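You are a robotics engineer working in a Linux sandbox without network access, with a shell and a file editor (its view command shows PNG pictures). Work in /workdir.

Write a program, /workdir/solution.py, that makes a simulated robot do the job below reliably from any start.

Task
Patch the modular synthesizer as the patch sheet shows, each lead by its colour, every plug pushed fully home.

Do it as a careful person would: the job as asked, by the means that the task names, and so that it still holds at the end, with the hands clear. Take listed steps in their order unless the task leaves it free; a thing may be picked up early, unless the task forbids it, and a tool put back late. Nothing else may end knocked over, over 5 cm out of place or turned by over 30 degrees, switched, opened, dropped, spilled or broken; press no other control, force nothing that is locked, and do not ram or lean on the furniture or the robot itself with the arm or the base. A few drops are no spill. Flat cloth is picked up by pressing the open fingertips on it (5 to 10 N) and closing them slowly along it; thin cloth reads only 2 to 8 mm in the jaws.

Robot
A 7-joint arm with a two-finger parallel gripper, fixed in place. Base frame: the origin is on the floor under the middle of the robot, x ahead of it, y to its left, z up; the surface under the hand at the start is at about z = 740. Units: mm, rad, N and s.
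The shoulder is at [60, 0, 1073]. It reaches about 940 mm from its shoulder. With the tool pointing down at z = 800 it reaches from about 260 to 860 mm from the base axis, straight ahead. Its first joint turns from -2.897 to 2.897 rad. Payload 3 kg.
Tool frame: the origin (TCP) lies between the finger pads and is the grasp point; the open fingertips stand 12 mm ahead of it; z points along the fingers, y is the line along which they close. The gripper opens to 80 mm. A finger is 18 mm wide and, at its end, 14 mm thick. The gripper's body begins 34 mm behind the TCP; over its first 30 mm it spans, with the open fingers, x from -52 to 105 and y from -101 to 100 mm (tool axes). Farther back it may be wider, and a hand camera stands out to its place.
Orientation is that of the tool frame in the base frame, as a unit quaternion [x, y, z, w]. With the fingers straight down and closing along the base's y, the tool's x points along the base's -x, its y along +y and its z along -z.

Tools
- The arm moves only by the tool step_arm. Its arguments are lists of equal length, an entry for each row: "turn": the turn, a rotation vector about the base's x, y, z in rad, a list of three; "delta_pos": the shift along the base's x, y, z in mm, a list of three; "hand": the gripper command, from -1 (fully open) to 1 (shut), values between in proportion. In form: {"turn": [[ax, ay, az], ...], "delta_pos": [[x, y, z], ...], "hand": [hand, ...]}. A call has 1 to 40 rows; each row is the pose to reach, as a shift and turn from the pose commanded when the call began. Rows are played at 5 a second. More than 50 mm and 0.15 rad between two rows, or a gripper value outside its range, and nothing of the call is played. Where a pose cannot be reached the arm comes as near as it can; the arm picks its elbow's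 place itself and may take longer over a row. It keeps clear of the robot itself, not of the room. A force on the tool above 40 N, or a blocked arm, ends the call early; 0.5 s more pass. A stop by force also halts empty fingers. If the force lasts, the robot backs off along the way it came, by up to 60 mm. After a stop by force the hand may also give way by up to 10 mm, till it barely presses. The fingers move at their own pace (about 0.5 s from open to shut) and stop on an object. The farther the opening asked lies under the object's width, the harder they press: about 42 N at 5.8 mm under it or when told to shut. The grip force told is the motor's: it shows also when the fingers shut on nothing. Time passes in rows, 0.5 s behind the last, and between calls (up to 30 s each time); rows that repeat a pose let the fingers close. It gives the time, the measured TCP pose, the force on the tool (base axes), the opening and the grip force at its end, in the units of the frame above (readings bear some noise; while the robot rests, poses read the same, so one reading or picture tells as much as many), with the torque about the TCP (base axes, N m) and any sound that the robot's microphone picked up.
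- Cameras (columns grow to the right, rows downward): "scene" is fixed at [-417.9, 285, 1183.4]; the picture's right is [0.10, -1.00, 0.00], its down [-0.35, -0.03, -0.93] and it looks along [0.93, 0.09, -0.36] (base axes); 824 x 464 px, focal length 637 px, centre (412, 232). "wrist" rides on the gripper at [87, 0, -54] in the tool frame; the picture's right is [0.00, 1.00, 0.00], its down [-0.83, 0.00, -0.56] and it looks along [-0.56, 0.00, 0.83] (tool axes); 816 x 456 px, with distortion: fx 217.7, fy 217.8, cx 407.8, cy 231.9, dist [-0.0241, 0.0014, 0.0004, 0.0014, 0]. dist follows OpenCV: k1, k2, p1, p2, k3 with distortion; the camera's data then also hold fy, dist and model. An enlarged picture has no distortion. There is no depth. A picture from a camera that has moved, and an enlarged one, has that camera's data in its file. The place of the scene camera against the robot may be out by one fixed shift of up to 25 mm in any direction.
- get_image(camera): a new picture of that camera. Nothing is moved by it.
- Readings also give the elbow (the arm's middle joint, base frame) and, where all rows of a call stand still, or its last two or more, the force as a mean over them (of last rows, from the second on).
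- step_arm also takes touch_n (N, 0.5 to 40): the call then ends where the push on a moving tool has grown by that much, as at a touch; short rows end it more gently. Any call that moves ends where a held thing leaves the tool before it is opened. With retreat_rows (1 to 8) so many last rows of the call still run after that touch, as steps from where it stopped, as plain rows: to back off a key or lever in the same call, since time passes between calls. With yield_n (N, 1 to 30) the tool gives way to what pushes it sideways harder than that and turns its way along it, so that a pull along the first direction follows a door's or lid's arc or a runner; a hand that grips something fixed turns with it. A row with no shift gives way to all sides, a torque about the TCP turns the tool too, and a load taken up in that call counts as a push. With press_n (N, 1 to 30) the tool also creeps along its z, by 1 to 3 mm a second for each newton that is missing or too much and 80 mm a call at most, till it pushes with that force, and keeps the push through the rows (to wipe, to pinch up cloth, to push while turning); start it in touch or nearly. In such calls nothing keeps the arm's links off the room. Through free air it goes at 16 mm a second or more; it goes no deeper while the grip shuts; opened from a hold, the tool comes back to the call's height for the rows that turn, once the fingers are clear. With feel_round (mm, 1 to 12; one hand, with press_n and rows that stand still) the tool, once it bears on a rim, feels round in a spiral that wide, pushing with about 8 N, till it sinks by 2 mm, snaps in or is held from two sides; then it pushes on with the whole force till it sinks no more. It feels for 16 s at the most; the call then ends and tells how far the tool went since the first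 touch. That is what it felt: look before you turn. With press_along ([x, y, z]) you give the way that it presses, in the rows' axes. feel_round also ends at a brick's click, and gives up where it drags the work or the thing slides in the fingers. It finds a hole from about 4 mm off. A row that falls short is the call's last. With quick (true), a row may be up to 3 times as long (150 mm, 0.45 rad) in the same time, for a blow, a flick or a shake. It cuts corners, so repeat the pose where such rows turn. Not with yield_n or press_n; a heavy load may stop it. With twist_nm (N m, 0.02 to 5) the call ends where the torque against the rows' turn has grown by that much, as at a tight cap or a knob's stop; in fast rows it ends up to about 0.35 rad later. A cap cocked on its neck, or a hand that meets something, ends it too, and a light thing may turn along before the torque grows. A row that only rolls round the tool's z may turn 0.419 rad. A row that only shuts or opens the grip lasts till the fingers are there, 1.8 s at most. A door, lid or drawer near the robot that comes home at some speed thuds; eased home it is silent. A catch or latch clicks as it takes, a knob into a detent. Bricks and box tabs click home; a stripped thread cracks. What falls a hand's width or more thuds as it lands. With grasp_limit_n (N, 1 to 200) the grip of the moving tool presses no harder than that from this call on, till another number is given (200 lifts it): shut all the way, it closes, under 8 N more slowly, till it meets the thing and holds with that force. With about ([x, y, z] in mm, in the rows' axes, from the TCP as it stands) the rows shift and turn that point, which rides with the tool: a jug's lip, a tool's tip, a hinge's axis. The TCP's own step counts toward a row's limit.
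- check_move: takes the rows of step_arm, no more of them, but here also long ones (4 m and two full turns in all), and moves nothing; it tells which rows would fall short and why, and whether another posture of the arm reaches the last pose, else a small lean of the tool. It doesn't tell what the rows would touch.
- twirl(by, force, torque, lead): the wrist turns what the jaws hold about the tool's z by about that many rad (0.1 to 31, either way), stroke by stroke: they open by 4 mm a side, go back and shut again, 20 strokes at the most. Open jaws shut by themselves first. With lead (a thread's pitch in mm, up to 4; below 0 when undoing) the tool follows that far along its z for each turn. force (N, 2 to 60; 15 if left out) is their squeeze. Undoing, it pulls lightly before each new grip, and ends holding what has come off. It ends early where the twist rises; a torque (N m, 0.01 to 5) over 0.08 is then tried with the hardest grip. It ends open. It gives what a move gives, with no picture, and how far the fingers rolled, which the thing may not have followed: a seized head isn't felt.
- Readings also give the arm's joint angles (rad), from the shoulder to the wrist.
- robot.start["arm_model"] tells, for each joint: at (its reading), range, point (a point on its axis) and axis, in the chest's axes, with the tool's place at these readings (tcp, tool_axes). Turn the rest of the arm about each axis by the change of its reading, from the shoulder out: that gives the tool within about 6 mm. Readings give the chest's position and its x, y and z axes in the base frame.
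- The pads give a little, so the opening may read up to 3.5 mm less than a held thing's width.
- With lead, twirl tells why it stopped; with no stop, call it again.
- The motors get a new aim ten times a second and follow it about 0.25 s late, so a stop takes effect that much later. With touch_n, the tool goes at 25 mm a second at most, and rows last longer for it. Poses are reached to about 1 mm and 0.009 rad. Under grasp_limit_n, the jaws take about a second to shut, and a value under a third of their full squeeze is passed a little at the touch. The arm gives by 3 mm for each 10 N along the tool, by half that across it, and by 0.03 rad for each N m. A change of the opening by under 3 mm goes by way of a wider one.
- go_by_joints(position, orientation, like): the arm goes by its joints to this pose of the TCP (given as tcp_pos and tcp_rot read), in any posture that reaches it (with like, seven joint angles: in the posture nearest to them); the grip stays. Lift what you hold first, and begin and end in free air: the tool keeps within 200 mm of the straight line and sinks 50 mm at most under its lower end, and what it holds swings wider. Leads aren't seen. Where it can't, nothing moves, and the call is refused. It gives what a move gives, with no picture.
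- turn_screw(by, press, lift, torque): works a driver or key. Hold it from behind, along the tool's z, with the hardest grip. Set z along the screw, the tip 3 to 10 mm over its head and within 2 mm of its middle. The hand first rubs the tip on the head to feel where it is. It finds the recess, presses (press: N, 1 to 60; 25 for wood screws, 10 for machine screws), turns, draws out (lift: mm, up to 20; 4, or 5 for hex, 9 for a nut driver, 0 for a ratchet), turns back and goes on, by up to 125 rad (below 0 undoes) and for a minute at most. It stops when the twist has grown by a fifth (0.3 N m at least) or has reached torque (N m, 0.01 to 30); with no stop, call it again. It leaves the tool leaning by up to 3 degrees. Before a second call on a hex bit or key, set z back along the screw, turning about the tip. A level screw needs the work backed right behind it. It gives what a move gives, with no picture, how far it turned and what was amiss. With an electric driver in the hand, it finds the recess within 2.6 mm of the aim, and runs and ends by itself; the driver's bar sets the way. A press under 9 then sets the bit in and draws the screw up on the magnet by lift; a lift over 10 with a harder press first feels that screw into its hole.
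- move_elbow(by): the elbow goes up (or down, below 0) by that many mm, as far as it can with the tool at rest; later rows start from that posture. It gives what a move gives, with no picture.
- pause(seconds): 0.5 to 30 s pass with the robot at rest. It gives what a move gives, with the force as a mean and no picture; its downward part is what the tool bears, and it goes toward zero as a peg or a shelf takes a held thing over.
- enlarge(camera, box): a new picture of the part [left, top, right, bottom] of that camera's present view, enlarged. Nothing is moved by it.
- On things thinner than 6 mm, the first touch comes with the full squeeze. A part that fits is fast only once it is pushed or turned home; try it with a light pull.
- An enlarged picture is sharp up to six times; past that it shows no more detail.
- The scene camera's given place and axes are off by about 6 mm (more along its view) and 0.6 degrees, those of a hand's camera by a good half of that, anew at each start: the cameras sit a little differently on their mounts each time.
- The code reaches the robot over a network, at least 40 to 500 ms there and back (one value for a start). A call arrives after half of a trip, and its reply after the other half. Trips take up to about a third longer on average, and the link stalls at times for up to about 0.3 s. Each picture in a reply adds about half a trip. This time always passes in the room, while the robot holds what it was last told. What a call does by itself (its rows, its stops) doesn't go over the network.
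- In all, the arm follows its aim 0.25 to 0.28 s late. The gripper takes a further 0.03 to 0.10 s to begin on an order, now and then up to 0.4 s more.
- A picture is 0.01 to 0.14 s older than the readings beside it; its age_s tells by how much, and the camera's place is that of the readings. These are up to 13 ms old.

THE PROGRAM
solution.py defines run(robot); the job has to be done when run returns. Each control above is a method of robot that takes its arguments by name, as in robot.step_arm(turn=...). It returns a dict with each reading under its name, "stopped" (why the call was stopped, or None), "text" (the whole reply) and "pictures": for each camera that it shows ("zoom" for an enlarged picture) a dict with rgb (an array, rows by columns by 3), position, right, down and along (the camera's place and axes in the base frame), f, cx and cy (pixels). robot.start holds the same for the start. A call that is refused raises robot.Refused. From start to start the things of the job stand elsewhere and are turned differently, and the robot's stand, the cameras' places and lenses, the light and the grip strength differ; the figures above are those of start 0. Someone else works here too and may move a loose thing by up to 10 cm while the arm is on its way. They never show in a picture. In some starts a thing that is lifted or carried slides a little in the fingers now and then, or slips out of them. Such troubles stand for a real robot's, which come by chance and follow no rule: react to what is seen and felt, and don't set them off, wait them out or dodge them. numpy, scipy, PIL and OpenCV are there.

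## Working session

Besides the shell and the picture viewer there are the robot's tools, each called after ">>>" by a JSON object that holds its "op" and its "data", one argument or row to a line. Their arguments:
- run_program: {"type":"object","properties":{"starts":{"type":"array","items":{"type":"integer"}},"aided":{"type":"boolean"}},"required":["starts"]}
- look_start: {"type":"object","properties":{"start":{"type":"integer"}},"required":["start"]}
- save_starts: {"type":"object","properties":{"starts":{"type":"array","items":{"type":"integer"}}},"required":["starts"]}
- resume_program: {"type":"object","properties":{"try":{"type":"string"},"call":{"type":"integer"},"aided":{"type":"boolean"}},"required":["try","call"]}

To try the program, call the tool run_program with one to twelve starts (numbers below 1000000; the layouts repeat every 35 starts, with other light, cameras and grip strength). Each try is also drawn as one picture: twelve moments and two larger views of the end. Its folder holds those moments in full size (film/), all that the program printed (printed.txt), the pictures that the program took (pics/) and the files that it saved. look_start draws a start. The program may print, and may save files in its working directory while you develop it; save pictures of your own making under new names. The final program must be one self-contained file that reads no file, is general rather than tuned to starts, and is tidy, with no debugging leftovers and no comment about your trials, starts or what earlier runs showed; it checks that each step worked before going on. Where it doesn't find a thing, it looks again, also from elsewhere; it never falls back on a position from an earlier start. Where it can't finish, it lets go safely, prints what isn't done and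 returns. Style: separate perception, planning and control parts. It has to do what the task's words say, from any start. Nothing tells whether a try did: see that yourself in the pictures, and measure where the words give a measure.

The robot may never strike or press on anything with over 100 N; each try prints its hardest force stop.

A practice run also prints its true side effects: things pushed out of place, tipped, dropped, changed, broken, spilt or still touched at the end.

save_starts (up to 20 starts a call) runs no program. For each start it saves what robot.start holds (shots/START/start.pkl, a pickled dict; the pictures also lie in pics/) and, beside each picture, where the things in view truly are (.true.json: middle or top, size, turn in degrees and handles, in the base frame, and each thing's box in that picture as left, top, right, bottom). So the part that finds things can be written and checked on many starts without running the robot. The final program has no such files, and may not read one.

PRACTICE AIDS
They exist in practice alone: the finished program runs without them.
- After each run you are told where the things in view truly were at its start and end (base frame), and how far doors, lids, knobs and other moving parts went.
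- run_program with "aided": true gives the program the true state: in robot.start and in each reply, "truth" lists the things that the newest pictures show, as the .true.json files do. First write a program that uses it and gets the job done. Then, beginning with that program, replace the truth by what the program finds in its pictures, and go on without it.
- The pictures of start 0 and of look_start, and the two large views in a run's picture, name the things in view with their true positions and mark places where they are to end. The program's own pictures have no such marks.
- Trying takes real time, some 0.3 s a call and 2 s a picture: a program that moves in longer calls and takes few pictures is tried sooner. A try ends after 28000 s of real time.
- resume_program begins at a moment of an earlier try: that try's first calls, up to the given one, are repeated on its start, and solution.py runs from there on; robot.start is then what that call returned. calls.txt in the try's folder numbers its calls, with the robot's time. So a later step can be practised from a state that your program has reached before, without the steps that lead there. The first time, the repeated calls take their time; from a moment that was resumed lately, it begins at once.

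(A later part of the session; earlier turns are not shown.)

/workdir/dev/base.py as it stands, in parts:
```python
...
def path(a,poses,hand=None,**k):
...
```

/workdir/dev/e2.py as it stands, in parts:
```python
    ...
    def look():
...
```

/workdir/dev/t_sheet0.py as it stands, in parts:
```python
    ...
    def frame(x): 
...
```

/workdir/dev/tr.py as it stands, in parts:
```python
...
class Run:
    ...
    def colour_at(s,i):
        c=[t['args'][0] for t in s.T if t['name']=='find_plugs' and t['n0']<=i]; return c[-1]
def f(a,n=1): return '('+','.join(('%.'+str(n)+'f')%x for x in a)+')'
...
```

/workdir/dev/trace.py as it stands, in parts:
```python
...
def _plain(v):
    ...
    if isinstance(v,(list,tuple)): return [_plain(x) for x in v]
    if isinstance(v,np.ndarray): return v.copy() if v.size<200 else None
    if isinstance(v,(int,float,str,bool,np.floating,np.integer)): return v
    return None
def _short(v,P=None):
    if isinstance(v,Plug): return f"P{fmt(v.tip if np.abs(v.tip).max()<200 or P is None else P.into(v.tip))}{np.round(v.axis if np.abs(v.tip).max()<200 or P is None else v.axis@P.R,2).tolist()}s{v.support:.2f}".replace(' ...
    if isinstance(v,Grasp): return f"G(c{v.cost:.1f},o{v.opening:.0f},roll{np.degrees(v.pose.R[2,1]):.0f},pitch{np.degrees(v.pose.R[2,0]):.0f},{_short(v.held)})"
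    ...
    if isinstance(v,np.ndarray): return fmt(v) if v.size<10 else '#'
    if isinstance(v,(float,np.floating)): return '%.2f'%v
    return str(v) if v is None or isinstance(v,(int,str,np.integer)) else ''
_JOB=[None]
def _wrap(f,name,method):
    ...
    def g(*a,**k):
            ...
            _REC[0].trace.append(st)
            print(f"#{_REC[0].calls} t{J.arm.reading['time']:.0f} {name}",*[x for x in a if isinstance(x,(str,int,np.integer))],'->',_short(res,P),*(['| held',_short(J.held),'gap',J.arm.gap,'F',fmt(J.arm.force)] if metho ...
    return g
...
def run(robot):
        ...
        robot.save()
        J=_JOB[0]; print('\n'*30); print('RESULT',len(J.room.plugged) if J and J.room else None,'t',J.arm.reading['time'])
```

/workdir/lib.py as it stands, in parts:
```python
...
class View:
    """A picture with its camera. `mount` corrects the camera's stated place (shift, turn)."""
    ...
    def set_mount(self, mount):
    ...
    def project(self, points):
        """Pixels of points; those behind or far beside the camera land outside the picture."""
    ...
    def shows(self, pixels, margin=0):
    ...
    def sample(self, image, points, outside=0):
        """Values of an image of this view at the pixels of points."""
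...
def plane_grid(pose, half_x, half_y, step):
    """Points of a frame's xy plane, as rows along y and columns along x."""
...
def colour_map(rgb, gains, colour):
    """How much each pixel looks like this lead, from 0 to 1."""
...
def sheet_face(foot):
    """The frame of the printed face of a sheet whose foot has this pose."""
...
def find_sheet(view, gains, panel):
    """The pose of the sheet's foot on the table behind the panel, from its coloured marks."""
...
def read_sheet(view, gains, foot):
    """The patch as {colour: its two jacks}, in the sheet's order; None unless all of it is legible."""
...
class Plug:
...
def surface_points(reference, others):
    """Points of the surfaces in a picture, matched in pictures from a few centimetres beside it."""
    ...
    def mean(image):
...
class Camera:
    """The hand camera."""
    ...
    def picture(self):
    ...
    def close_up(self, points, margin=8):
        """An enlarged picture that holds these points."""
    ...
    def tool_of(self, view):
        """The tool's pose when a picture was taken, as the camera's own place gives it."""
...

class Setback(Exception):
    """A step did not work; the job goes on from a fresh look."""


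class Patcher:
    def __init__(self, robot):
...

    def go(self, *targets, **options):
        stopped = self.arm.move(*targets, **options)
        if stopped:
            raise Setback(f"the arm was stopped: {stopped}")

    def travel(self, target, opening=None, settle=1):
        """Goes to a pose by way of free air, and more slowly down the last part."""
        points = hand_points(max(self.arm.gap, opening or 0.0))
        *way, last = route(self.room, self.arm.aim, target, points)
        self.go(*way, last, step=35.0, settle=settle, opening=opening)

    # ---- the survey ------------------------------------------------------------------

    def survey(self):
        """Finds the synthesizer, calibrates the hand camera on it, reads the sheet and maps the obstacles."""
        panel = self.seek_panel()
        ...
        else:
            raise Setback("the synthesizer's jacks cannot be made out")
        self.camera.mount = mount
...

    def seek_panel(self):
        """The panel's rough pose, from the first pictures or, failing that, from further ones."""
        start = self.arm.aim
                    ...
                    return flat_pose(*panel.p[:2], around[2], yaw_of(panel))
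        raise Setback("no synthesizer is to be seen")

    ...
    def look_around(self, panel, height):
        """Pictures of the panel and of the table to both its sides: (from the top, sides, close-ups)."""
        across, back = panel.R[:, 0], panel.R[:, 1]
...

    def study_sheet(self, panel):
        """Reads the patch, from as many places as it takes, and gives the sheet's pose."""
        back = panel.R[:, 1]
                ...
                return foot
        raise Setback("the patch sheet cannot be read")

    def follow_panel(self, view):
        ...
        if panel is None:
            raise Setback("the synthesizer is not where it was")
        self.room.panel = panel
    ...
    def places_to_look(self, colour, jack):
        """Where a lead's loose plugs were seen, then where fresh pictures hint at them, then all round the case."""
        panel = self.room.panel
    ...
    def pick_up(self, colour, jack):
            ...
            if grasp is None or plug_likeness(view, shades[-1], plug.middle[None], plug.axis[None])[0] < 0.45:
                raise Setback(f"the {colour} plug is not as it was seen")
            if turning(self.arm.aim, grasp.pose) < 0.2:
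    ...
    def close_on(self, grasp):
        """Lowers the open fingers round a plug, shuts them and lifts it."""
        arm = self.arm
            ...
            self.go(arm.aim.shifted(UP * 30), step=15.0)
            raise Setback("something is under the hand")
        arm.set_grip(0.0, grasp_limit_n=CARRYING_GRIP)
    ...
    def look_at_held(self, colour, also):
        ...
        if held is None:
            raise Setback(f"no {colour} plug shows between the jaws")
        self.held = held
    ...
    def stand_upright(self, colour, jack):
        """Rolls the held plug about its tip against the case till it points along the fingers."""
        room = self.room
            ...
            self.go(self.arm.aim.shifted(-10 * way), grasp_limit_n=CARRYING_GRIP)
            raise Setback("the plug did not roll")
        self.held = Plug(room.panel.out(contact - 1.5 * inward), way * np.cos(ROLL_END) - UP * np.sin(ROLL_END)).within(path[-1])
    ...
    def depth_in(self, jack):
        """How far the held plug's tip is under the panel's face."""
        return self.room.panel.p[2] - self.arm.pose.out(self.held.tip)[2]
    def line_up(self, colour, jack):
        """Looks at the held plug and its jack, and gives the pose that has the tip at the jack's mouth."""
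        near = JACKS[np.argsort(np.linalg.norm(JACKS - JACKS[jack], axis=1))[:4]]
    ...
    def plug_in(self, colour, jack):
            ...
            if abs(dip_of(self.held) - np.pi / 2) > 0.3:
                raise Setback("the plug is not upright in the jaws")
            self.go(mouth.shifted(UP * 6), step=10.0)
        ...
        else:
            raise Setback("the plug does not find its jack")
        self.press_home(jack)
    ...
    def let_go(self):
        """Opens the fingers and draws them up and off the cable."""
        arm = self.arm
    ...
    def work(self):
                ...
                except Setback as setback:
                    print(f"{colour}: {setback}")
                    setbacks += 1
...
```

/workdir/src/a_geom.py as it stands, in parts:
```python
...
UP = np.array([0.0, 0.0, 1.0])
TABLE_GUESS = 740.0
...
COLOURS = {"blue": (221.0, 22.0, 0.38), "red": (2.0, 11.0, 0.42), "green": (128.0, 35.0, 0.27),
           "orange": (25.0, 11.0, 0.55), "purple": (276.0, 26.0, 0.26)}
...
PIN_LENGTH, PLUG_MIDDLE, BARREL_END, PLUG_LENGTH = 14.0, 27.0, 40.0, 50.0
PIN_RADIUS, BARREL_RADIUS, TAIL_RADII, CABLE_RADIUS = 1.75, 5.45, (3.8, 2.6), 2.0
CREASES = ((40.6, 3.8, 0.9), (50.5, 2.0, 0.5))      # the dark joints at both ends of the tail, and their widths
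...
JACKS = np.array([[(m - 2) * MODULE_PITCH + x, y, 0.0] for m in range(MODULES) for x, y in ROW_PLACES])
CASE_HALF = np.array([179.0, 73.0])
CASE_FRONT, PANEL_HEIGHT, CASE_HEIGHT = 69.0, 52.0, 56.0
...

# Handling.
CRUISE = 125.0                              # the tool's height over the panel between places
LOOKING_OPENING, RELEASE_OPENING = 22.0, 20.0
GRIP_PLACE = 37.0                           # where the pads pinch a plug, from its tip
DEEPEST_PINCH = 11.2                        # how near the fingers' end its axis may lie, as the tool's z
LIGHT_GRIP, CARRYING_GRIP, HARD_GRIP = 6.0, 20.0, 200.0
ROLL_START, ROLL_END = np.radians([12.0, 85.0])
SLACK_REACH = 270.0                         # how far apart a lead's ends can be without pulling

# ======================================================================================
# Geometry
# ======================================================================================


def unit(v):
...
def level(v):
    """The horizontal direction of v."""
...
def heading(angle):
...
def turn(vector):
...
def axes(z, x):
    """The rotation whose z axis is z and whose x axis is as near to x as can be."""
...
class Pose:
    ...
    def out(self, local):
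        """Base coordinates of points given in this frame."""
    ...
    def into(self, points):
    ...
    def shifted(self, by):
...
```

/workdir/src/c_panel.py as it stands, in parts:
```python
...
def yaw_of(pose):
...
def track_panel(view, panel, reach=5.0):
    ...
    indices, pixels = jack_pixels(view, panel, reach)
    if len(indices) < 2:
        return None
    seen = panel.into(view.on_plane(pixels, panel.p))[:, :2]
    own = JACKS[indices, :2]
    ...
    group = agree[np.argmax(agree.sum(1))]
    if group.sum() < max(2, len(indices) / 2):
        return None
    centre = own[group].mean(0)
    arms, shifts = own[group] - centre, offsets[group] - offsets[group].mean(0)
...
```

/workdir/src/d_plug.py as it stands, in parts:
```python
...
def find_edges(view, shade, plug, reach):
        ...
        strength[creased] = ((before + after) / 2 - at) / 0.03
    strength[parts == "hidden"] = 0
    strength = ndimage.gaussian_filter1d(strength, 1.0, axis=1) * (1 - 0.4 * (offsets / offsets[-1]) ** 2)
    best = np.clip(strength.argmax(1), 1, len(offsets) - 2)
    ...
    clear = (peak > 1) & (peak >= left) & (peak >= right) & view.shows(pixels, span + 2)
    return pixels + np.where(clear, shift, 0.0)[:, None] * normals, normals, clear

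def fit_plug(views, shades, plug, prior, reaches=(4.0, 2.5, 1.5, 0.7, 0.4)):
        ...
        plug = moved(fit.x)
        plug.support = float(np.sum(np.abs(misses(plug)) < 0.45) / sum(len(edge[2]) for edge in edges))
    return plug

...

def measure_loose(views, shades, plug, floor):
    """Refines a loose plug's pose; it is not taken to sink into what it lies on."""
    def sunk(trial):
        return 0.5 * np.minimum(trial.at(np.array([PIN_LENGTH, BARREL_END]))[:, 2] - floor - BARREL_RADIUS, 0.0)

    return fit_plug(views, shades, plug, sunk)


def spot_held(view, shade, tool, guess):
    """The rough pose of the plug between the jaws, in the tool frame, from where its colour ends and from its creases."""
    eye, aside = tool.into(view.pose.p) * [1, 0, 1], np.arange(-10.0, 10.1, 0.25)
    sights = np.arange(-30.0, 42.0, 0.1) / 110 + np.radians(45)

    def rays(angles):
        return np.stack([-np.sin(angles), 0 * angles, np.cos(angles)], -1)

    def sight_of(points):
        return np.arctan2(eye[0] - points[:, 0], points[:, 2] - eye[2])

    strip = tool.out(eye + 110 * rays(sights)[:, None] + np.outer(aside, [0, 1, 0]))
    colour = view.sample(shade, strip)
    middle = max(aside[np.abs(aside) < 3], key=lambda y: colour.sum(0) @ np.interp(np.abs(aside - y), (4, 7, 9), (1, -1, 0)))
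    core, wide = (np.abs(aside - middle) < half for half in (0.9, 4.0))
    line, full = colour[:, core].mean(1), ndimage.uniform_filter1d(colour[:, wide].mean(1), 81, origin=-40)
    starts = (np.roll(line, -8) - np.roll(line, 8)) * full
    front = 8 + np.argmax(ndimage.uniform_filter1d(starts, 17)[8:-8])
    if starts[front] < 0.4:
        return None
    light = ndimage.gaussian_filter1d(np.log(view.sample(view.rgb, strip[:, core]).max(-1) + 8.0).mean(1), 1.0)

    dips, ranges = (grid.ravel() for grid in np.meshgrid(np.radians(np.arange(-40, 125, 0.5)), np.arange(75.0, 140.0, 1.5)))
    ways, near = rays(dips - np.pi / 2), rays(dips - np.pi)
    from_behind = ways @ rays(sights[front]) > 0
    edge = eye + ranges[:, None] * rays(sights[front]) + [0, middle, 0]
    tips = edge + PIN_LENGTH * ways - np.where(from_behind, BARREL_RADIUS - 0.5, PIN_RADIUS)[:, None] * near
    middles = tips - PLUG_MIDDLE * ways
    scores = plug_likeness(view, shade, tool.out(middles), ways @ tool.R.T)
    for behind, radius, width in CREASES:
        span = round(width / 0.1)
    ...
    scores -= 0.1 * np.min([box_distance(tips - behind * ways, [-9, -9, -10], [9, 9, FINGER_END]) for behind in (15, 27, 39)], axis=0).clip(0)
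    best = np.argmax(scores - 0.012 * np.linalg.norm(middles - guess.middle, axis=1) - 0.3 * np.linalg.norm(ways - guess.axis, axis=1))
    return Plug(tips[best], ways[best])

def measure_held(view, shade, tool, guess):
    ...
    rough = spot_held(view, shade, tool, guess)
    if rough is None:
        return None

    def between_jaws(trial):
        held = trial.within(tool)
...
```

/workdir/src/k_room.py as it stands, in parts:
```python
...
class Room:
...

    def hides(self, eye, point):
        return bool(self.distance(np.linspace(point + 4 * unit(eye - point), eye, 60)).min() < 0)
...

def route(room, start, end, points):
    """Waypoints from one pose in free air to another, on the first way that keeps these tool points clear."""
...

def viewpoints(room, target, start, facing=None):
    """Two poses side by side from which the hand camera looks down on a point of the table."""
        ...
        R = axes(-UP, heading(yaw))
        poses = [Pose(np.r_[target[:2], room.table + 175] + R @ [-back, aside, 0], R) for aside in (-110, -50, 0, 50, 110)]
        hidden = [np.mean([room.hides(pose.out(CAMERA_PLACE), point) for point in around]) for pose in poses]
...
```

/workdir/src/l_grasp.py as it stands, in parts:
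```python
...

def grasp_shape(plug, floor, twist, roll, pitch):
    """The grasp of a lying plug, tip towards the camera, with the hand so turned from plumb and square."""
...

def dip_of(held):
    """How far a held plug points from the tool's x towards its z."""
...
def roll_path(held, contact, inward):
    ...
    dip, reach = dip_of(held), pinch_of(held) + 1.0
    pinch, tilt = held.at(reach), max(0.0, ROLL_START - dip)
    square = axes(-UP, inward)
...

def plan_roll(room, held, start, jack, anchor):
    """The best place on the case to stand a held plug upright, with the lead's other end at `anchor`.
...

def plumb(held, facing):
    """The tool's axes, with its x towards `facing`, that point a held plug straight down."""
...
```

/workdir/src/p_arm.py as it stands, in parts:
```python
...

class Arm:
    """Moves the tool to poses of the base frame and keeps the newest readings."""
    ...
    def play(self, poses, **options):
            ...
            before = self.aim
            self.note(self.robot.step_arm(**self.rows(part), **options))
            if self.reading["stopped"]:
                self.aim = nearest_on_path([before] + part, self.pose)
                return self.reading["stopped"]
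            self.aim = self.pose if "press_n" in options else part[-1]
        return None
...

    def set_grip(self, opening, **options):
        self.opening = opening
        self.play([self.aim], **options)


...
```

View /workdir/v/x.png

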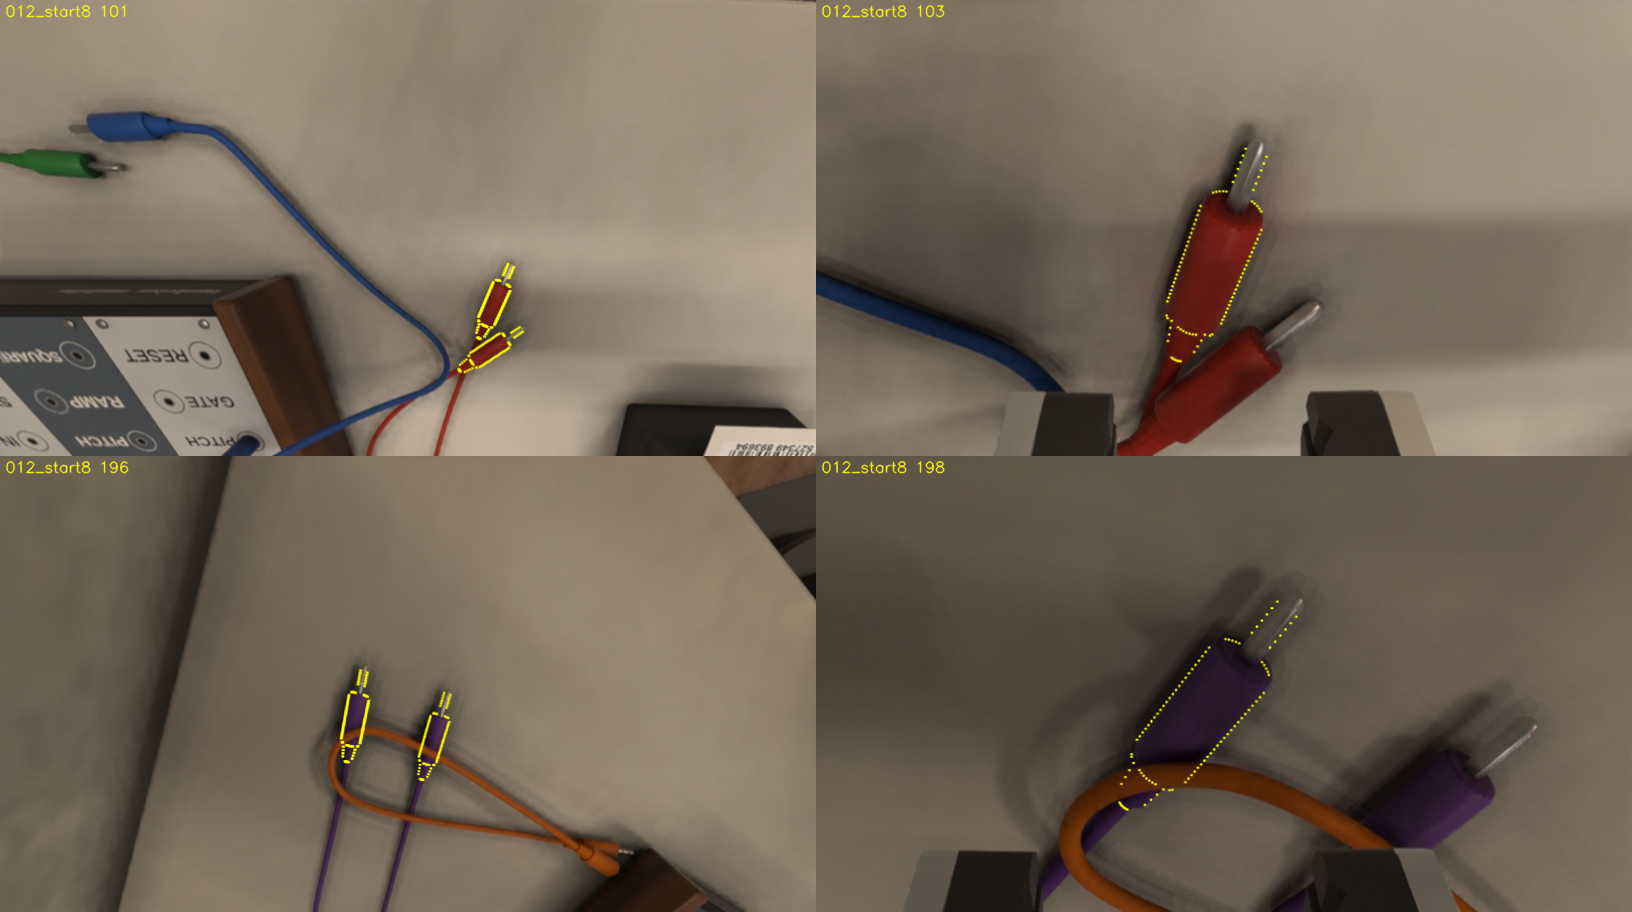

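```bash
cd /workdir && cat > /tmp/a.py <<'EOF'
import sys; sys.path.insert(0,'/workdir/dev')
from tr import *
for n in ('012_start0','012_start8'):
  r=Run(n)
  for t in r.T:
    if t['name']=='let_go':
        i=min(t['n1']+1,len(r.L)-1)
        print(n,i,[(x['name'][0],int(x['top_z']-792)) for x in r.L[i][2]['truth'] if 'lead' in x['name'] and x['top_z']>800])
EOF
python3 /tmp/a.py; cat src/c_sheet.py | head -20
```

```text
012_start0 51 [('b', 60)]
012_start0 79 [('b', 90)]
012_start0 160 [('b', 67), ('g', 14), ('o', 9)]
012_start0 184 [('b', 67), ('g', 14), ('o', 93)]
012_start0 212 [('b', 67), ('g', 14), ('o', 92), ('p', 59)]
012_start8 75 [('b', 73)]
012_start8 170 [('b', 55), ('g', 68)]


# ======================================================================================
# Perception: the patch sheet
# ======================================================================================


def sheet_face(foot):
    """The frame of the printed face of a sheet whose foot has this pose."""
    return Pose(foot.p, foot.R @ turn([SHEET_SLOPE, 0.0, 0.0]))


def find_sheet(view, gains, panel):
    """The pose of the sheet's foot on the table behind the panel, from its coloured marks."""
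    coloured = np.max([colour_map(view.rgb, gains, colour) for colour in COLOURS], axis=0)
    coloured = cv2.GaussianBlur(coloured, (0, 0), 4.0) - cv2.GaussianBlur(coloured, (0, 0), 14.0)
    marks = np.vstack([SHEET_JACKS, SHEET_BARS - [17, 0, 0], SHEET_BARS + [17, 0, 0]])

    def foot(x):
        return flat_pose(*panel.out([x[0], x[1], -PANEL_HEIGHT]), yaw_of(panel) + x[2] / 200)
```

```bash
cd /workdir && python3 - <<'EOF'
def sub(path,old,new,count=1):
    s=open(path).read(); assert old in s,(path,old[:60]); open(path,'w').write(s.replace(old,new,count))
def between(path,a,b,new):
    s=open(path).read(); i=s.index(a); j=s.index(b,i) if b else len(s); open(path,'w').write(s[:i]+new+s[j:])

# ---------------- constants
between('src/a_geom.py','# Handling.','# =====','''# Handling.
CRUISE = 150.0                              # the tool's height over the panel between places
LOOKING_OPENING, RELEASE_OPENING = 22.0, 20.0
GRIP_PLACES = (34.5, 28.0, 22.0)            # where the pads may pinch a plug, from its tip; the best first
DEEPEST_PINCH = 11.2                        # how near the fingers' end its axis may lie, as the tool's z
LIGHT_GRIP, HARD_GRIP = 6.0, 200.0
ROLL_START, ROLL_END = np.radians([12.0, 85.0])
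SLACK_REACH = 270.0                         # how far apart a lead's ends can be without pulling
LEAD_LENGTH = 450.0                         # from tip to tip
HANGING_LENGTH = 350.0                      # from the hand that holds one plug upright down to the other's tip
EASY_GRASP = 1.5                            # the cost up to which a grasp is taken without looking for another

''')
sub('src/a_geom.py',"PIN_RADIUS, BARREL_RADIUS, TAIL_RADII, CABLE_RADIUS = 1.75, 5.45, (3.8, 2.6), 2.0","PIN_RADIUS, BARREL_RADIUS, TAIL_RADII = 1.75, 5.45, (3.8, 2.6)")

# ---------------- perception
p='src/d_plug.py'
sub(p,"    return pixels + np.where(clear, shift, 0.0)[:, None] * normals, normals, clear","    return pixels + np.where(clear, shift, 0.0)[:, None] * normals, normals, clear & (parts != \"hidden\")")
sub(p,"    strength[parts == \"hidden\"] = 0\n","")
sub(p,'''        plug.support = float(np.sum(np.abs(misses(plug)) < 0.45) / sum(len(edge[2]) for edge in edges))
''','''    showing = sum(np.sum(plug_outline(plug, view.pose.p)[2] != "hidden") for view in views)
    plug.support = float(np.sum(np.abs(misses(plug)) < 0.45) / showing)
''')
between(p,'def measure_loose','def spot_held','''def measure_loose(views, shades, plug, floor):
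    """Refines a loose plug's pose; it does not sink into what it lies on, and is inclined to rest on it."""
    def resting(trial):
        above = trial.at(np.array([PIN_LENGTH, BARREL_END]))[:, 2] - floor - BARREL_RADIUS
        return np.r_[10 * np.minimum(above, 0.0), 0.7 * np.tanh(above / 1.5)]

    return fit_plug(views, shades, plug, resting)


def lead_points(views, shades, table, around, reach, heights, step):
    """Points near `around` where two views show a lead."""
    grids = np.array([plane_grid(flat_pose(around[0], around[1], table + height, 0.0), reach, reach, step) for height in heights])
    return grids[best_two([view.sample(shade, grids) for view, shade in zip(views, shades)]) > 0.5]


def without(view, shade, plug):
    """A colour map with this plug rubbed out."""
    points, outside, _ = plug_outline(plug, view.pose.p)
    return cv2.fillConvexPoly(shade.copy(), cv2.convexHull(view.project(points + 1.2 * outside).round().astype(np.int32)), 0.0)


def seated_gap(view, shade, mouth):
    """How far the barrel of a plug in the jack at `mouth` is from the panel; None if no such plug shows."""
    near = level(view.pose.p - mouth)
    heights = np.arange(-8.0, 34.0, 0.25)

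    def coloured(ahead, aside):
        return view.sample(shade, mouth + ahead * near + np.outer(aside, np.cross(UP, near))[:, None] + np.outer(heights, UP))

    face, beside = coloured(BARREL_RADIUS - 0.7, (-2.0, 0.0, 2.0)).mean(0), coloured(0.0, (-8.5, 8.5)).min(0)
    gaps = np.arange(-2.0, PIN_LENGTH, 0.25)
    foot = [face[np.abs(heights - gap - 2) < 2].mean() - face[np.abs(heights - gap + 2) < 2].mean() for gap in gaps]
    body = [(face - beside)[np.abs(heights - gap - 10) < 10].mean() for gap in gaps]
    best = int(np.argmax(np.add(foot, body)))
    return float(gaps[best]) if foot[best] > 0.55 and body[best] > 0.6 else None


''')
sub(p,'''    best = np.argmax(scores - 0.012 * np.linalg.norm(middles - guess.middle, axis=1) - 0.3 * np.linalg.norm(ways - guess.axis, axis=1))
''','''    surprise = 0.03 * np.linalg.norm(middles - guess.middle, axis=1) + 0.8 * np.linalg.norm(ways - guess.axis, axis=1)
    best = np.argmax(scores - np.where(from_behind, 0.4, 1.0) * surprise)
''')
sub(p,'''    if rough is None:
        return None

    def between_jaws''','''    if rough is None or rough.axis[2] < 0.7:
        return rough

    def between_jaws''')

p='src/c_panel.py'
sub(p,'''    if len(indices) < 2:
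        return None
''','''    if not len(indices):
        return None
''')
sub(p,'''    if group.sum() < max(2, len(indices) / 2):
        return None
''','''    if group.sum() < len(indices) / 2 or (group.sum() == 1 and np.linalg.norm(offsets[group]) > 2.5):
        return None
''')

# ---------------- planning
p='src/k_room.py'
between(p,'def route(','def viewpoints','''def route(room, start, end, points, anchor=None):
    """Waypoints from one pose in free air to another, on the first way that keeps these tool points clear.

    With an anchor, the way keeps as near to it as the lead in the hand needs.
    """
    def lifted(pose, height):
        place = pose.p + UP * max(0.0, room.panel.p[2] + height - pose.p[2])
        if anchor is not None:
            place += level(anchor - place) * max(0.0, np.linalg.norm(place - anchor) - max(SLACK_REACH, np.linalg.norm(pose.p - anchor))) * 1.2
        return Pose(place, pose.R)

    ways = []
    for height in (CRUISE, CRUISE + 60, CRUISE + 130):
        first, last = lifted(start, height), lifted(end, height)
        between = room.panel.into((first.p + last.p) / 2)
        hub = room.panel.out([np.clip(between[0], -200, 200), -70.0, between[2]])
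        ways += [[first, last, end], [first, Pose(hub, first.R), Pose(hub, last.R), last, end]]
    need = min(12.0, room.clearance([start, end], points).min() - 1)
    kept = []
    for way in ways:
        kept.append(room.clearance(interpolate([start, *way], 20.0, 0.15), points).min())
        if kept[-1] >= need:
            return way
    return ways[int(np.argmax(kept))]


''')
sub(p,"room.table + 175]","room.panel.p[2] + CRUISE]")

p='src/l_grasp.py'
between(p,'def grasp_shape','def dip_of','''def grasp_shape(plug, floor, place, twist, roll, pitch):
    """The grasp of a lying plug at `place`, tip towards the camera, with the hand so turned from plumb and square."""
    R = axes(-UP, turn(UP * twist) @ level(plug.axis)) @ turn([roll, 0, 0]) @ turn([0, pitch, 0])
    opening = (22.0 if abs(roll) < 0.11 else 19.0) + 26 * abs(np.tan(twist))
    axis = unit((plug.axis @ R) * [1, 0, 1])
    ahead = 3.0 - 12 * np.clip(axis[2], 0, 0.3)
    lowest = -(fingertips(opening) @ R[2]).min()
    deepest = (floor + lowest - plug.at(place)[2] + ahead * R[2, 0]) / -R[2, 2]
    depth = max(deepest, 6.5)
    behind = place - max(0.0, depth - 7.5) - 4 * abs(np.sin(twist))
    pinch = np.array([ahead, 0.0, depth])
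    cost = (0.4 * max(0.0, depth - 8)) ** 2 + (twist / 0.6) ** 2 + (roll / 0.3) ** 2 + (pitch / 0.5) ** 2 + ((GRIP_PLACES[0] - place) / 8) ** 2
    return Grasp(Pose.placing(pinch, plug.at(behind), R), opening, Plug(pinch + behind * axis, axis), deepest > 4.5,
                 cost + 10 * max(0.0, -axis[2] - 0.1) + (np.inf if depth > DEEPEST_PINCH else 0.0))


def clutter_cost(grasp, clutter):
    """What it costs that other leads lie under the open fingers, or between them and the plug."""
    local = np.abs(grasp.pose.into(clutter)[:, :2])
    across = local[local[:, 0] < 10.5, 1]
    under = np.sum((across > grasp.opening / 2 - 1) & (across < grasp.opening / 2 + 15.5))
    swept = np.sum((across > BARREL_RADIUS + 1) & (across <= grasp.opening / 2 - 1))
    return 4 * np.tanh(under / 40) + 3 * np.tanh(swept / 40)


def plan_grasp(room, plug, clutter, failed):
    """The best grasp of a loose plug that leaves the hand room, or None.

    `clutter` holds points of other leads, and `failed` the poses of grasps that did not work.
    """
    twists, rolls = (np.radians(sorted({*angles, *(-angle for angle in angles)})) for angles in ((0, 15, 30, 45), (0, 3, 5, 7, 9, 11)))
    floor, best = room.floor(plug.middle), None
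    shapes = [grasp_shape(plug, floor, *shape) for shape in itertools.product(GRIP_PLACES, twists, rolls, np.radians([-10, 0, 12, 22]))]
    for grasp in sorted(shapes, key=lambda shape: shape.cost):
        limit = best.cost if best else np.inf
        if grasp.cost >= limit:
            break
        effort = strain(grasp.pose)
        grasp.cost += effort + clutter_cost(grasp, clutter)
        for pose in failed:
            away = np.linalg.norm(pose.p - grasp.pose.p)
            grasp.cost += (away < 20) * (1 + 2 * (away + 25 * turning(pose, grasp.pose) < 6))
        if effort > 1 or grasp.cost >= limit:
            continue
        points = grasp.pose.out(hand_points(grasp.opening))
        points[:, 2] = np.maximum(points[:, 2], floor + 5)
        kept = room.distance(points).min()
        grasp.cost += 0.25 * max(0.0, 6 - kept)
        if kept >= 1.0 and grasp.cost < limit:
            best = grasp
    return best


def plan_laying(room, jack, clutter, failed):
    """Where to lay a plug down for an easy grasp, pointing away from the case and within its lead's reach of a jack."""
    places = [([side * x, y], [side, -0.8 * (y < -80)]) for side in (-1, 1) for x in (250, 275, 300) for y in (-90, -60, -30, 0)]
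    places += [([x, -135], [0, -1]) for x in range(-160, 161, 40)]
    points, options = hand_points(LOOKING_OPENING), []
    for place, way in places:
        middle, axis = room.panel.out([*place, BARREL_RADIUS - PANEL_HEIGHT]), room.panel.R @ unit([*way, 0])
        grasps = [Pose(middle + UP * 7, axes(-UP, turn(UP * twist) @ axis)) for twist in (-0.35, 0.0, 0.35)]
        away = np.linalg.norm(place - JACKS[jack, :2])
        cost = np.mean(40 - room.clearance(grasps, points)) / 10 + 3 * strain(grasps[1]) + abs(away - 180) / 80 + 5 * (away > 250)
        cost += 3 * np.tanh(np.exp(-np.sum((clutter - middle) ** 2, axis=1) / 35 ** 2).sum() / 15)
        cost += sum(np.linalg.norm(pose.p - middle) < 50 for pose in failed)
        options.append((cost, Plug(middle + PLUG_MIDDLE * axis, axis)))
    return min(options, key=lambda option: option[0])[1]


''')
sub(p,"    pinch, tilt = held.at(reach), max(0.0, ROLL_START - dip)","    pinch, tilt = held.at(reach), np.clip(ROLL_START - dip, 0.0, 0.55)")
between(p,'def plan_roll(','def plumb','''def plan_roll(room, held, start, jack, anchor, tried):
    """The best place on the case to stand a held plug upright, with the lead's other end at `anchor`.

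    Gives the contact and the way into the wall, both in the panel's frame.
    """
    walls = [([side * CASE_HALF[0], y, -6.0], [-side, 0.0, 0.0]) for side in (-1, 1) for y in (-45, -58, -30, -15, 0, 20)]
    walls += [([x, -CASE_FRONT, -6.0], [0.0, 1.0, 0.0]) for x in range(-140, 141, 35)]
    points, options = hand_points(12.0), []
    for index, (contact, inward) in enumerate(walls):
        way = room.panel.R @ inward
        path = roll_path(held, room.panel.out(contact), way)
        poses = [path[0].shifted(-12 * way), *path[::3]]
        cost = 0.5 * max(0.0, 8 - room.clearance(poses, points).min()) + 10 * (strain(path[0]) > 1) + strain(path[0])
        cost += (np.linalg.norm(path[0].p - start.p) + 2 * np.linalg.norm(contact - JACKS[jack])) / 500 + 0.15 * turning(start, path[0])
        cost += 0.02 * (index % 6) + 1.5 * (inward[1] > 0) + sum(np.linalg.norm(contact - other) < 25 for other in tried)
        if anchor is not None:
            cost += max(0.0, np.linalg.norm(path[0].p - anchor) - SLACK_REACH) / 15
        options.append((cost, np.array(contact, float), np.array(inward)))
    return min(options, key=lambda option: option[0])[1:]


def plan_insertion(room, held, jack, start, tried=(), run_up=0.0):
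    """The tool's pose that has a held plug home in a jack, with room for the fingers to open and to come from ahead."""
    points, options = hand_points(RELEASE_OPENING), []
    home = room.panel.out(JACKS[jack] - UP * PIN_LENGTH)
    for yaw in yaw_of(room.panel) + np.radians(np.arange(0, 360, 15)):
        pose = Pose.placing(held.tip, home, plumb(held, heading(yaw)))
        kept = room.clearance([pose.shifted(heading(yaw) * ahead) for ahead in {0.0, run_up / 2, run_up}], points, jack).min()
        cost = max(0.0, 10 - kept) + 10 * (strain(pose) > 1) + strain(pose) + turning(start, pose)
        options.append((cost + 2 * sum(turning(other, pose) < 0.6 for other in tried), pose))
    return min(options, key=lambda option: option[0])[1]


''')

p='src/p_arm.py'
sub(p,'''class Arm:''','''class Setback(Exception):
    """A step did not work; the job goes on from a fresh look."""


class Arm:''')
sub(p,'''            self.note(self.robot.step_arm(**self.rows(part), **options))
''','''            try:
                self.note(self.robot.step_arm(**self.rows(part), **options))
            except self.robot.Refused as refusal:
                raise Setback(f"a move was refused: {refusal}") from None
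''')
sub(p,'''    def set_grip(self, opening, **options):
        self.opening = opening
        self.play([self.aim], **options)
''','''    def go(self, *targets, **options):
        """A move that has to be played to its end."""
        stopped = self.move(*targets, **options)
        if stopped:
            raise Setback(f"the arm was stopped: {stopped}")

    def shift(self, by, **options):
        self.go(self.aim.shifted(by), **options)

    def set_grip(self, opening, **options):
        self.opening = opening
        self.play([self.aim], **options)
''')
EOF
cat > src/q_job.py <<'EOF'


# ======================================================================================
# Control: looking around
# ======================================================================================


class Scout:
    """Takes the hand about the table, and keeps what its camera has found there."""

    def __init__(self, robot):
        self.arm = Arm(robot)
        self.camera = Camera(self.arm)
        self.room = self.gains = None
        self.patch = {}                     # colour: its two jacks
        self.sightings = {}                 # colour: where its loose plugs were last seen, and their axes
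        self.overview = []                  # the newest wide pictures of the table

    def travel(self, target, opening=None, anchor=None):
        """Goes to a pose by way of free air."""
        points = hand_points(max(self.arm.gap, opening or 0.0))
        self.arm.go(*route(self.room, self.arm.aim, target, points, anchor), step=35.0, settle=1, opening=opening)

    def in_front(self, x, y=-70.0, z=200.0):
        """The pose at this place of the panel's frame from which the camera looks towards the back."""
        return Pose(self.room.panel.out([x, y, z]), axes(-UP, -self.room.panel.R[:, 1]))

    # ---- the survey ------------------------------------------------------------------

    def survey(self):
        """Finds the synthesizer, calibrates the hand camera on it, reads the sheet and maps the obstacles."""
        panel = self.seek_panel()
        for height in (0.0, 35.0, 70.0):
            top, sides, close_ups = self.look_around(panel, height)
            panel, mount, miss = calibrate(close_ups, panel)
            if miss < 0.2:
                break
        else:
            raise Setback("the synthesizer's jacks cannot be made out")
        self.camera.mount = mount
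        for view in [top, *close_ups, *itertools.chain(*sides)]:
            view.set_mount(mount)
        self.gains = white_gains(close_ups[0], panel)
        self.room = Room(panel, self.study_sheet(panel))
        self.room.add_surfaces(np.vstack([surface_points(first, others) for first, *others in sides]))
        self.overview = [top] + [views[0] for views in sides]
        for colour in self.patch:
            self.note_sightings(colour)

    def seek_panel(self):
        """The panel's rough pose, from the first pictures or, failing that, from further ones."""
        start = self.arm.aim
        around = np.r_[start.p[:2], TABLE_GUESS + PANEL_HEIGHT]
        pictures = self.arm.robot.start["pictures"]
        views = itertools.chain((View(pictures[name]) for name in ("wrist", "scene")), self.sweep(start))
        for view in views:
            score, panel = find_panel(view, around, 600.0)
            if score > 0.7:
                self.arm.go(Pose(panel.out([0, -70, 210]), axes(-UP, -panel.R[:, 1])), settle=1, opening=80.0)
                score, panel = find_panel(self.camera.picture(), np.r_[panel.p[:2], around[2]], 150.0)
                if score > 0.7:
                    return flat_pose(*panel.p[:2], around[2], yaw_of(panel))
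        raise Setback("no synthesizer is to be seen")

    def sweep(self, start):
        for swing in (0.0, 0.6, -0.6):
            R = turn(UP * swing)
            self.arm.go(Pose(R @ start.p + UP * 80, R @ start.R), settle=1)
            yield self.camera.picture()

    def look_around(self, panel, height):
        """Pictures of the panel and of the table to both its sides: (from the top, sides, close-ups)."""
        across, back = panel.R[:, 0], panel.R[:, 1]
        self.arm.go(Pose(panel.out([0, -70, 180 + height]), axes(-UP, -back)), settle=1)
        top, sides, close_ups = self.camera.picture(), [], [self.camera.close_up(panel.out(JACKS), 20)]
        for side in (1, -1):
            R = axes(-UP + 0.22 * side * across, -side * across)
            sides.append([])
            for y, z in ((-10, 170), (-55, 170), (-10, 215)):
                self.arm.go(Pose(panel.out([side * (120 - height / 2), y, z + height]), R), settle=1)
                if not sides[-1]:
                    close_ups.append(self.camera.close_up(panel.out(JACKS[side * JACKS[:, 0] > 40]), 30))
                sides[-1].append(self.camera.picture())
        return top, sides, close_ups

    def study_sheet(self, panel):
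        """Reads the patch, from as many places as it takes, and gives the sheet's pose."""
        back = panel.R[:, 1]
        corners = panel.out([[x, y, z] for x in (-270, 270) for y, z in ((110, -PANEL_HEIGHT), (280, 190))])
        for x, y, z in ((0, -70, 270), (-70, -90, 300), (70, -90, 300), (0, -130, 330)):
            self.arm.go(Pose(panel.out([x, y, z]), axes(-UP + 0.65 * back, -back)), settle=1)
            view = self.camera.close_up(corners)
            foot = find_sheet(view, self.gains, panel)
            self.patch = read_sheet(view, self.gains, foot) or {}
            if self.patch:
                return foot
        raise Setback("the patch sheet cannot be read")

    # ---- keeping track of the synthesizer --------------------------------------------

    def follow_panel(self, view, reach=5.0):
        """Brings the panel's pose up to date from a picture; tells whether that showed it where it was."""
        panel = track_panel(view, self.room.panel, reach)
        self.room.panel = panel or self.room.panel
        return panel is not None

    def look_at_jacks(self, place, count):
        """A close picture of the jacks nearest to a place of the panel's frame."""
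        near = JACKS[np.argsort(np.linalg.norm(JACKS - place, axis=1))[:count]]
        return self.camera.close_up(self.room.panel.out(near[:, None] + lattice((-14, 14), (-14, 14), (0,))))

    def overlook(self, anchor=None):
        """Goes up over the synthesizer, and finds it anew if it was moved."""
        room = self.room
        self.travel(self.in_front(np.clip(room.panel.into(self.arm.aim.p)[0], -90, 90)), anchor=anchor)
        if self.follow_panel(self.look_at_jacks(np.zeros(3), len(JACKS))):
            return
        score, rough = find_panel(self.camera.picture(), room.panel.p, 160.0)
        if score > 0.45:
            room.panel = flat_pose(*rough.p[:2], room.panel.p[2], yaw_of(rough))
        view = self.look_at_jacks(np.zeros(3), len(JACKS))
        if not (self.follow_panel(view, 12.0) and self.follow_panel(view)):
            raise Setback("the synthesizer is not where it was")

    # ---- finding leads ---------------------------------------------------------------

    def shade(self, view, *colours):
        """A view's map of these leads' colours, without the marks on the sheet."""
        shade = np.max([colour_map(view.rgb, self.gains, colour) for colour in colours], axis=0)
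        for low, high in (((-200, 10), (-140, 140)), ((-195, 150), (195, 260))):
            points = sheet_face(self.room.sheet).out(lattice(*np.linspace(low, high, 6).T, (0,)))
            pixels = view.project(points)[view.pose.into(points)[:, 2] > 30]
            if len(pixels) > 2:
                cv2.fillConvexPoly(shade, cv2.convexHull(pixels.astype(np.int32)), 0.0)
        return shade

    def jacks_done(self, colour):
        return [jack for jack in self.patch[colour] if jack in self.room.plugged]

    def anchor(self, colour):
        """Where a lead's cable leaves the plug that is in already, or None."""
        return next((self.room.panel.out(JACKS[jack] + UP * (PLUG_LENGTH - PIN_LENGTH)) for jack in self.jacks_done(colour)), None)

    def loose_seeds(self, colour, views, shades, around, reach, heights):
        """Points where a loose plug of this lead may have its middle."""
        seeds, anchor = colour_seeds(views, shades, self.room.table, around, reach, heights), self.anchor(colour)
        if anchor is not None:
            seeds = seeds[np.linalg.norm(seeds - anchor, axis=1) < LEAD_LENGTH - PLUG_LENGTH]
        return seeds[self.room.distance(seeds) > 0] if len(seeds) else seeds

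    def note_sightings(self, colour):
        """Keeps the places where the wide pictures hint at loose plugs of a colour."""
        shades = [self.shade(view, colour) for view in self.overview]
        seeds = self.loose_seeds(colour, self.overview, shades, self.room.panel.p, 540.0, (5.5, 20.0, 57.5))
        self.sightings[colour] = []
        while len(seeds) and len(self.sightings[colour]) < 3:
            near = np.linalg.norm(seeds - seeds[0], axis=1) < 75
            self.sightings[colour].append((seeds[near].mean(0), None))
            seeds = seeds[~near]

    def take_overview(self):
        places = sorted((-150, 0, 150), key=lambda x: x * np.sign(-self.room.panel.into(self.arm.aim.p)[0] or 1))
        self.overview = []
        for x in places:
            self.travel(self.in_front(x), LOOKING_OPENING)
            self.overview.append(self.camera.picture())

    def places_to_look(self, colour, jack, thorough):
        """Where a lead's loose plugs were seen, then where fresh pictures hint at them, then all round the case."""
        mouth = self.room.panel.out(JACKS[jack])
        yield from sorted(self.sightings[colour][:2], key=lambda place: np.linalg.norm(place[0] - mouth))
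        self.take_overview()
        self.note_sightings(colour)
        yield from list(self.sightings[colour])
        if thorough:
            ring = np.array([[-240, 100], [-240, -60], [-90, -120], [90, -120], [240, -60], [240, 100], [-90, 70], [90, 70]])
            for x, y in sorted(ring, key=lambda place: np.linalg.norm(place - JACKS[jack, :2])):
                yield self.room.panel.out([x, y, BARREL_RADIUS - PANEL_HEIGHT]), None

    def look_for_plugs(self, colour, target, axis):
        """The loose plugs of a lead near a place, measured in two close pictures, and those pictures."""
        room, views = self.room, []
        for pose in viewpoints(room, target, self.arm.aim, room.outward(target) if axis is None else axis):
            self.travel(pose, LOOKING_OPENING)
            views.append(self.camera.close_up(target + lattice((-105, 105), (-105, 105), (0,)) @ pose.R.T))
        shades = [self.shade(view, colour) for view in views]
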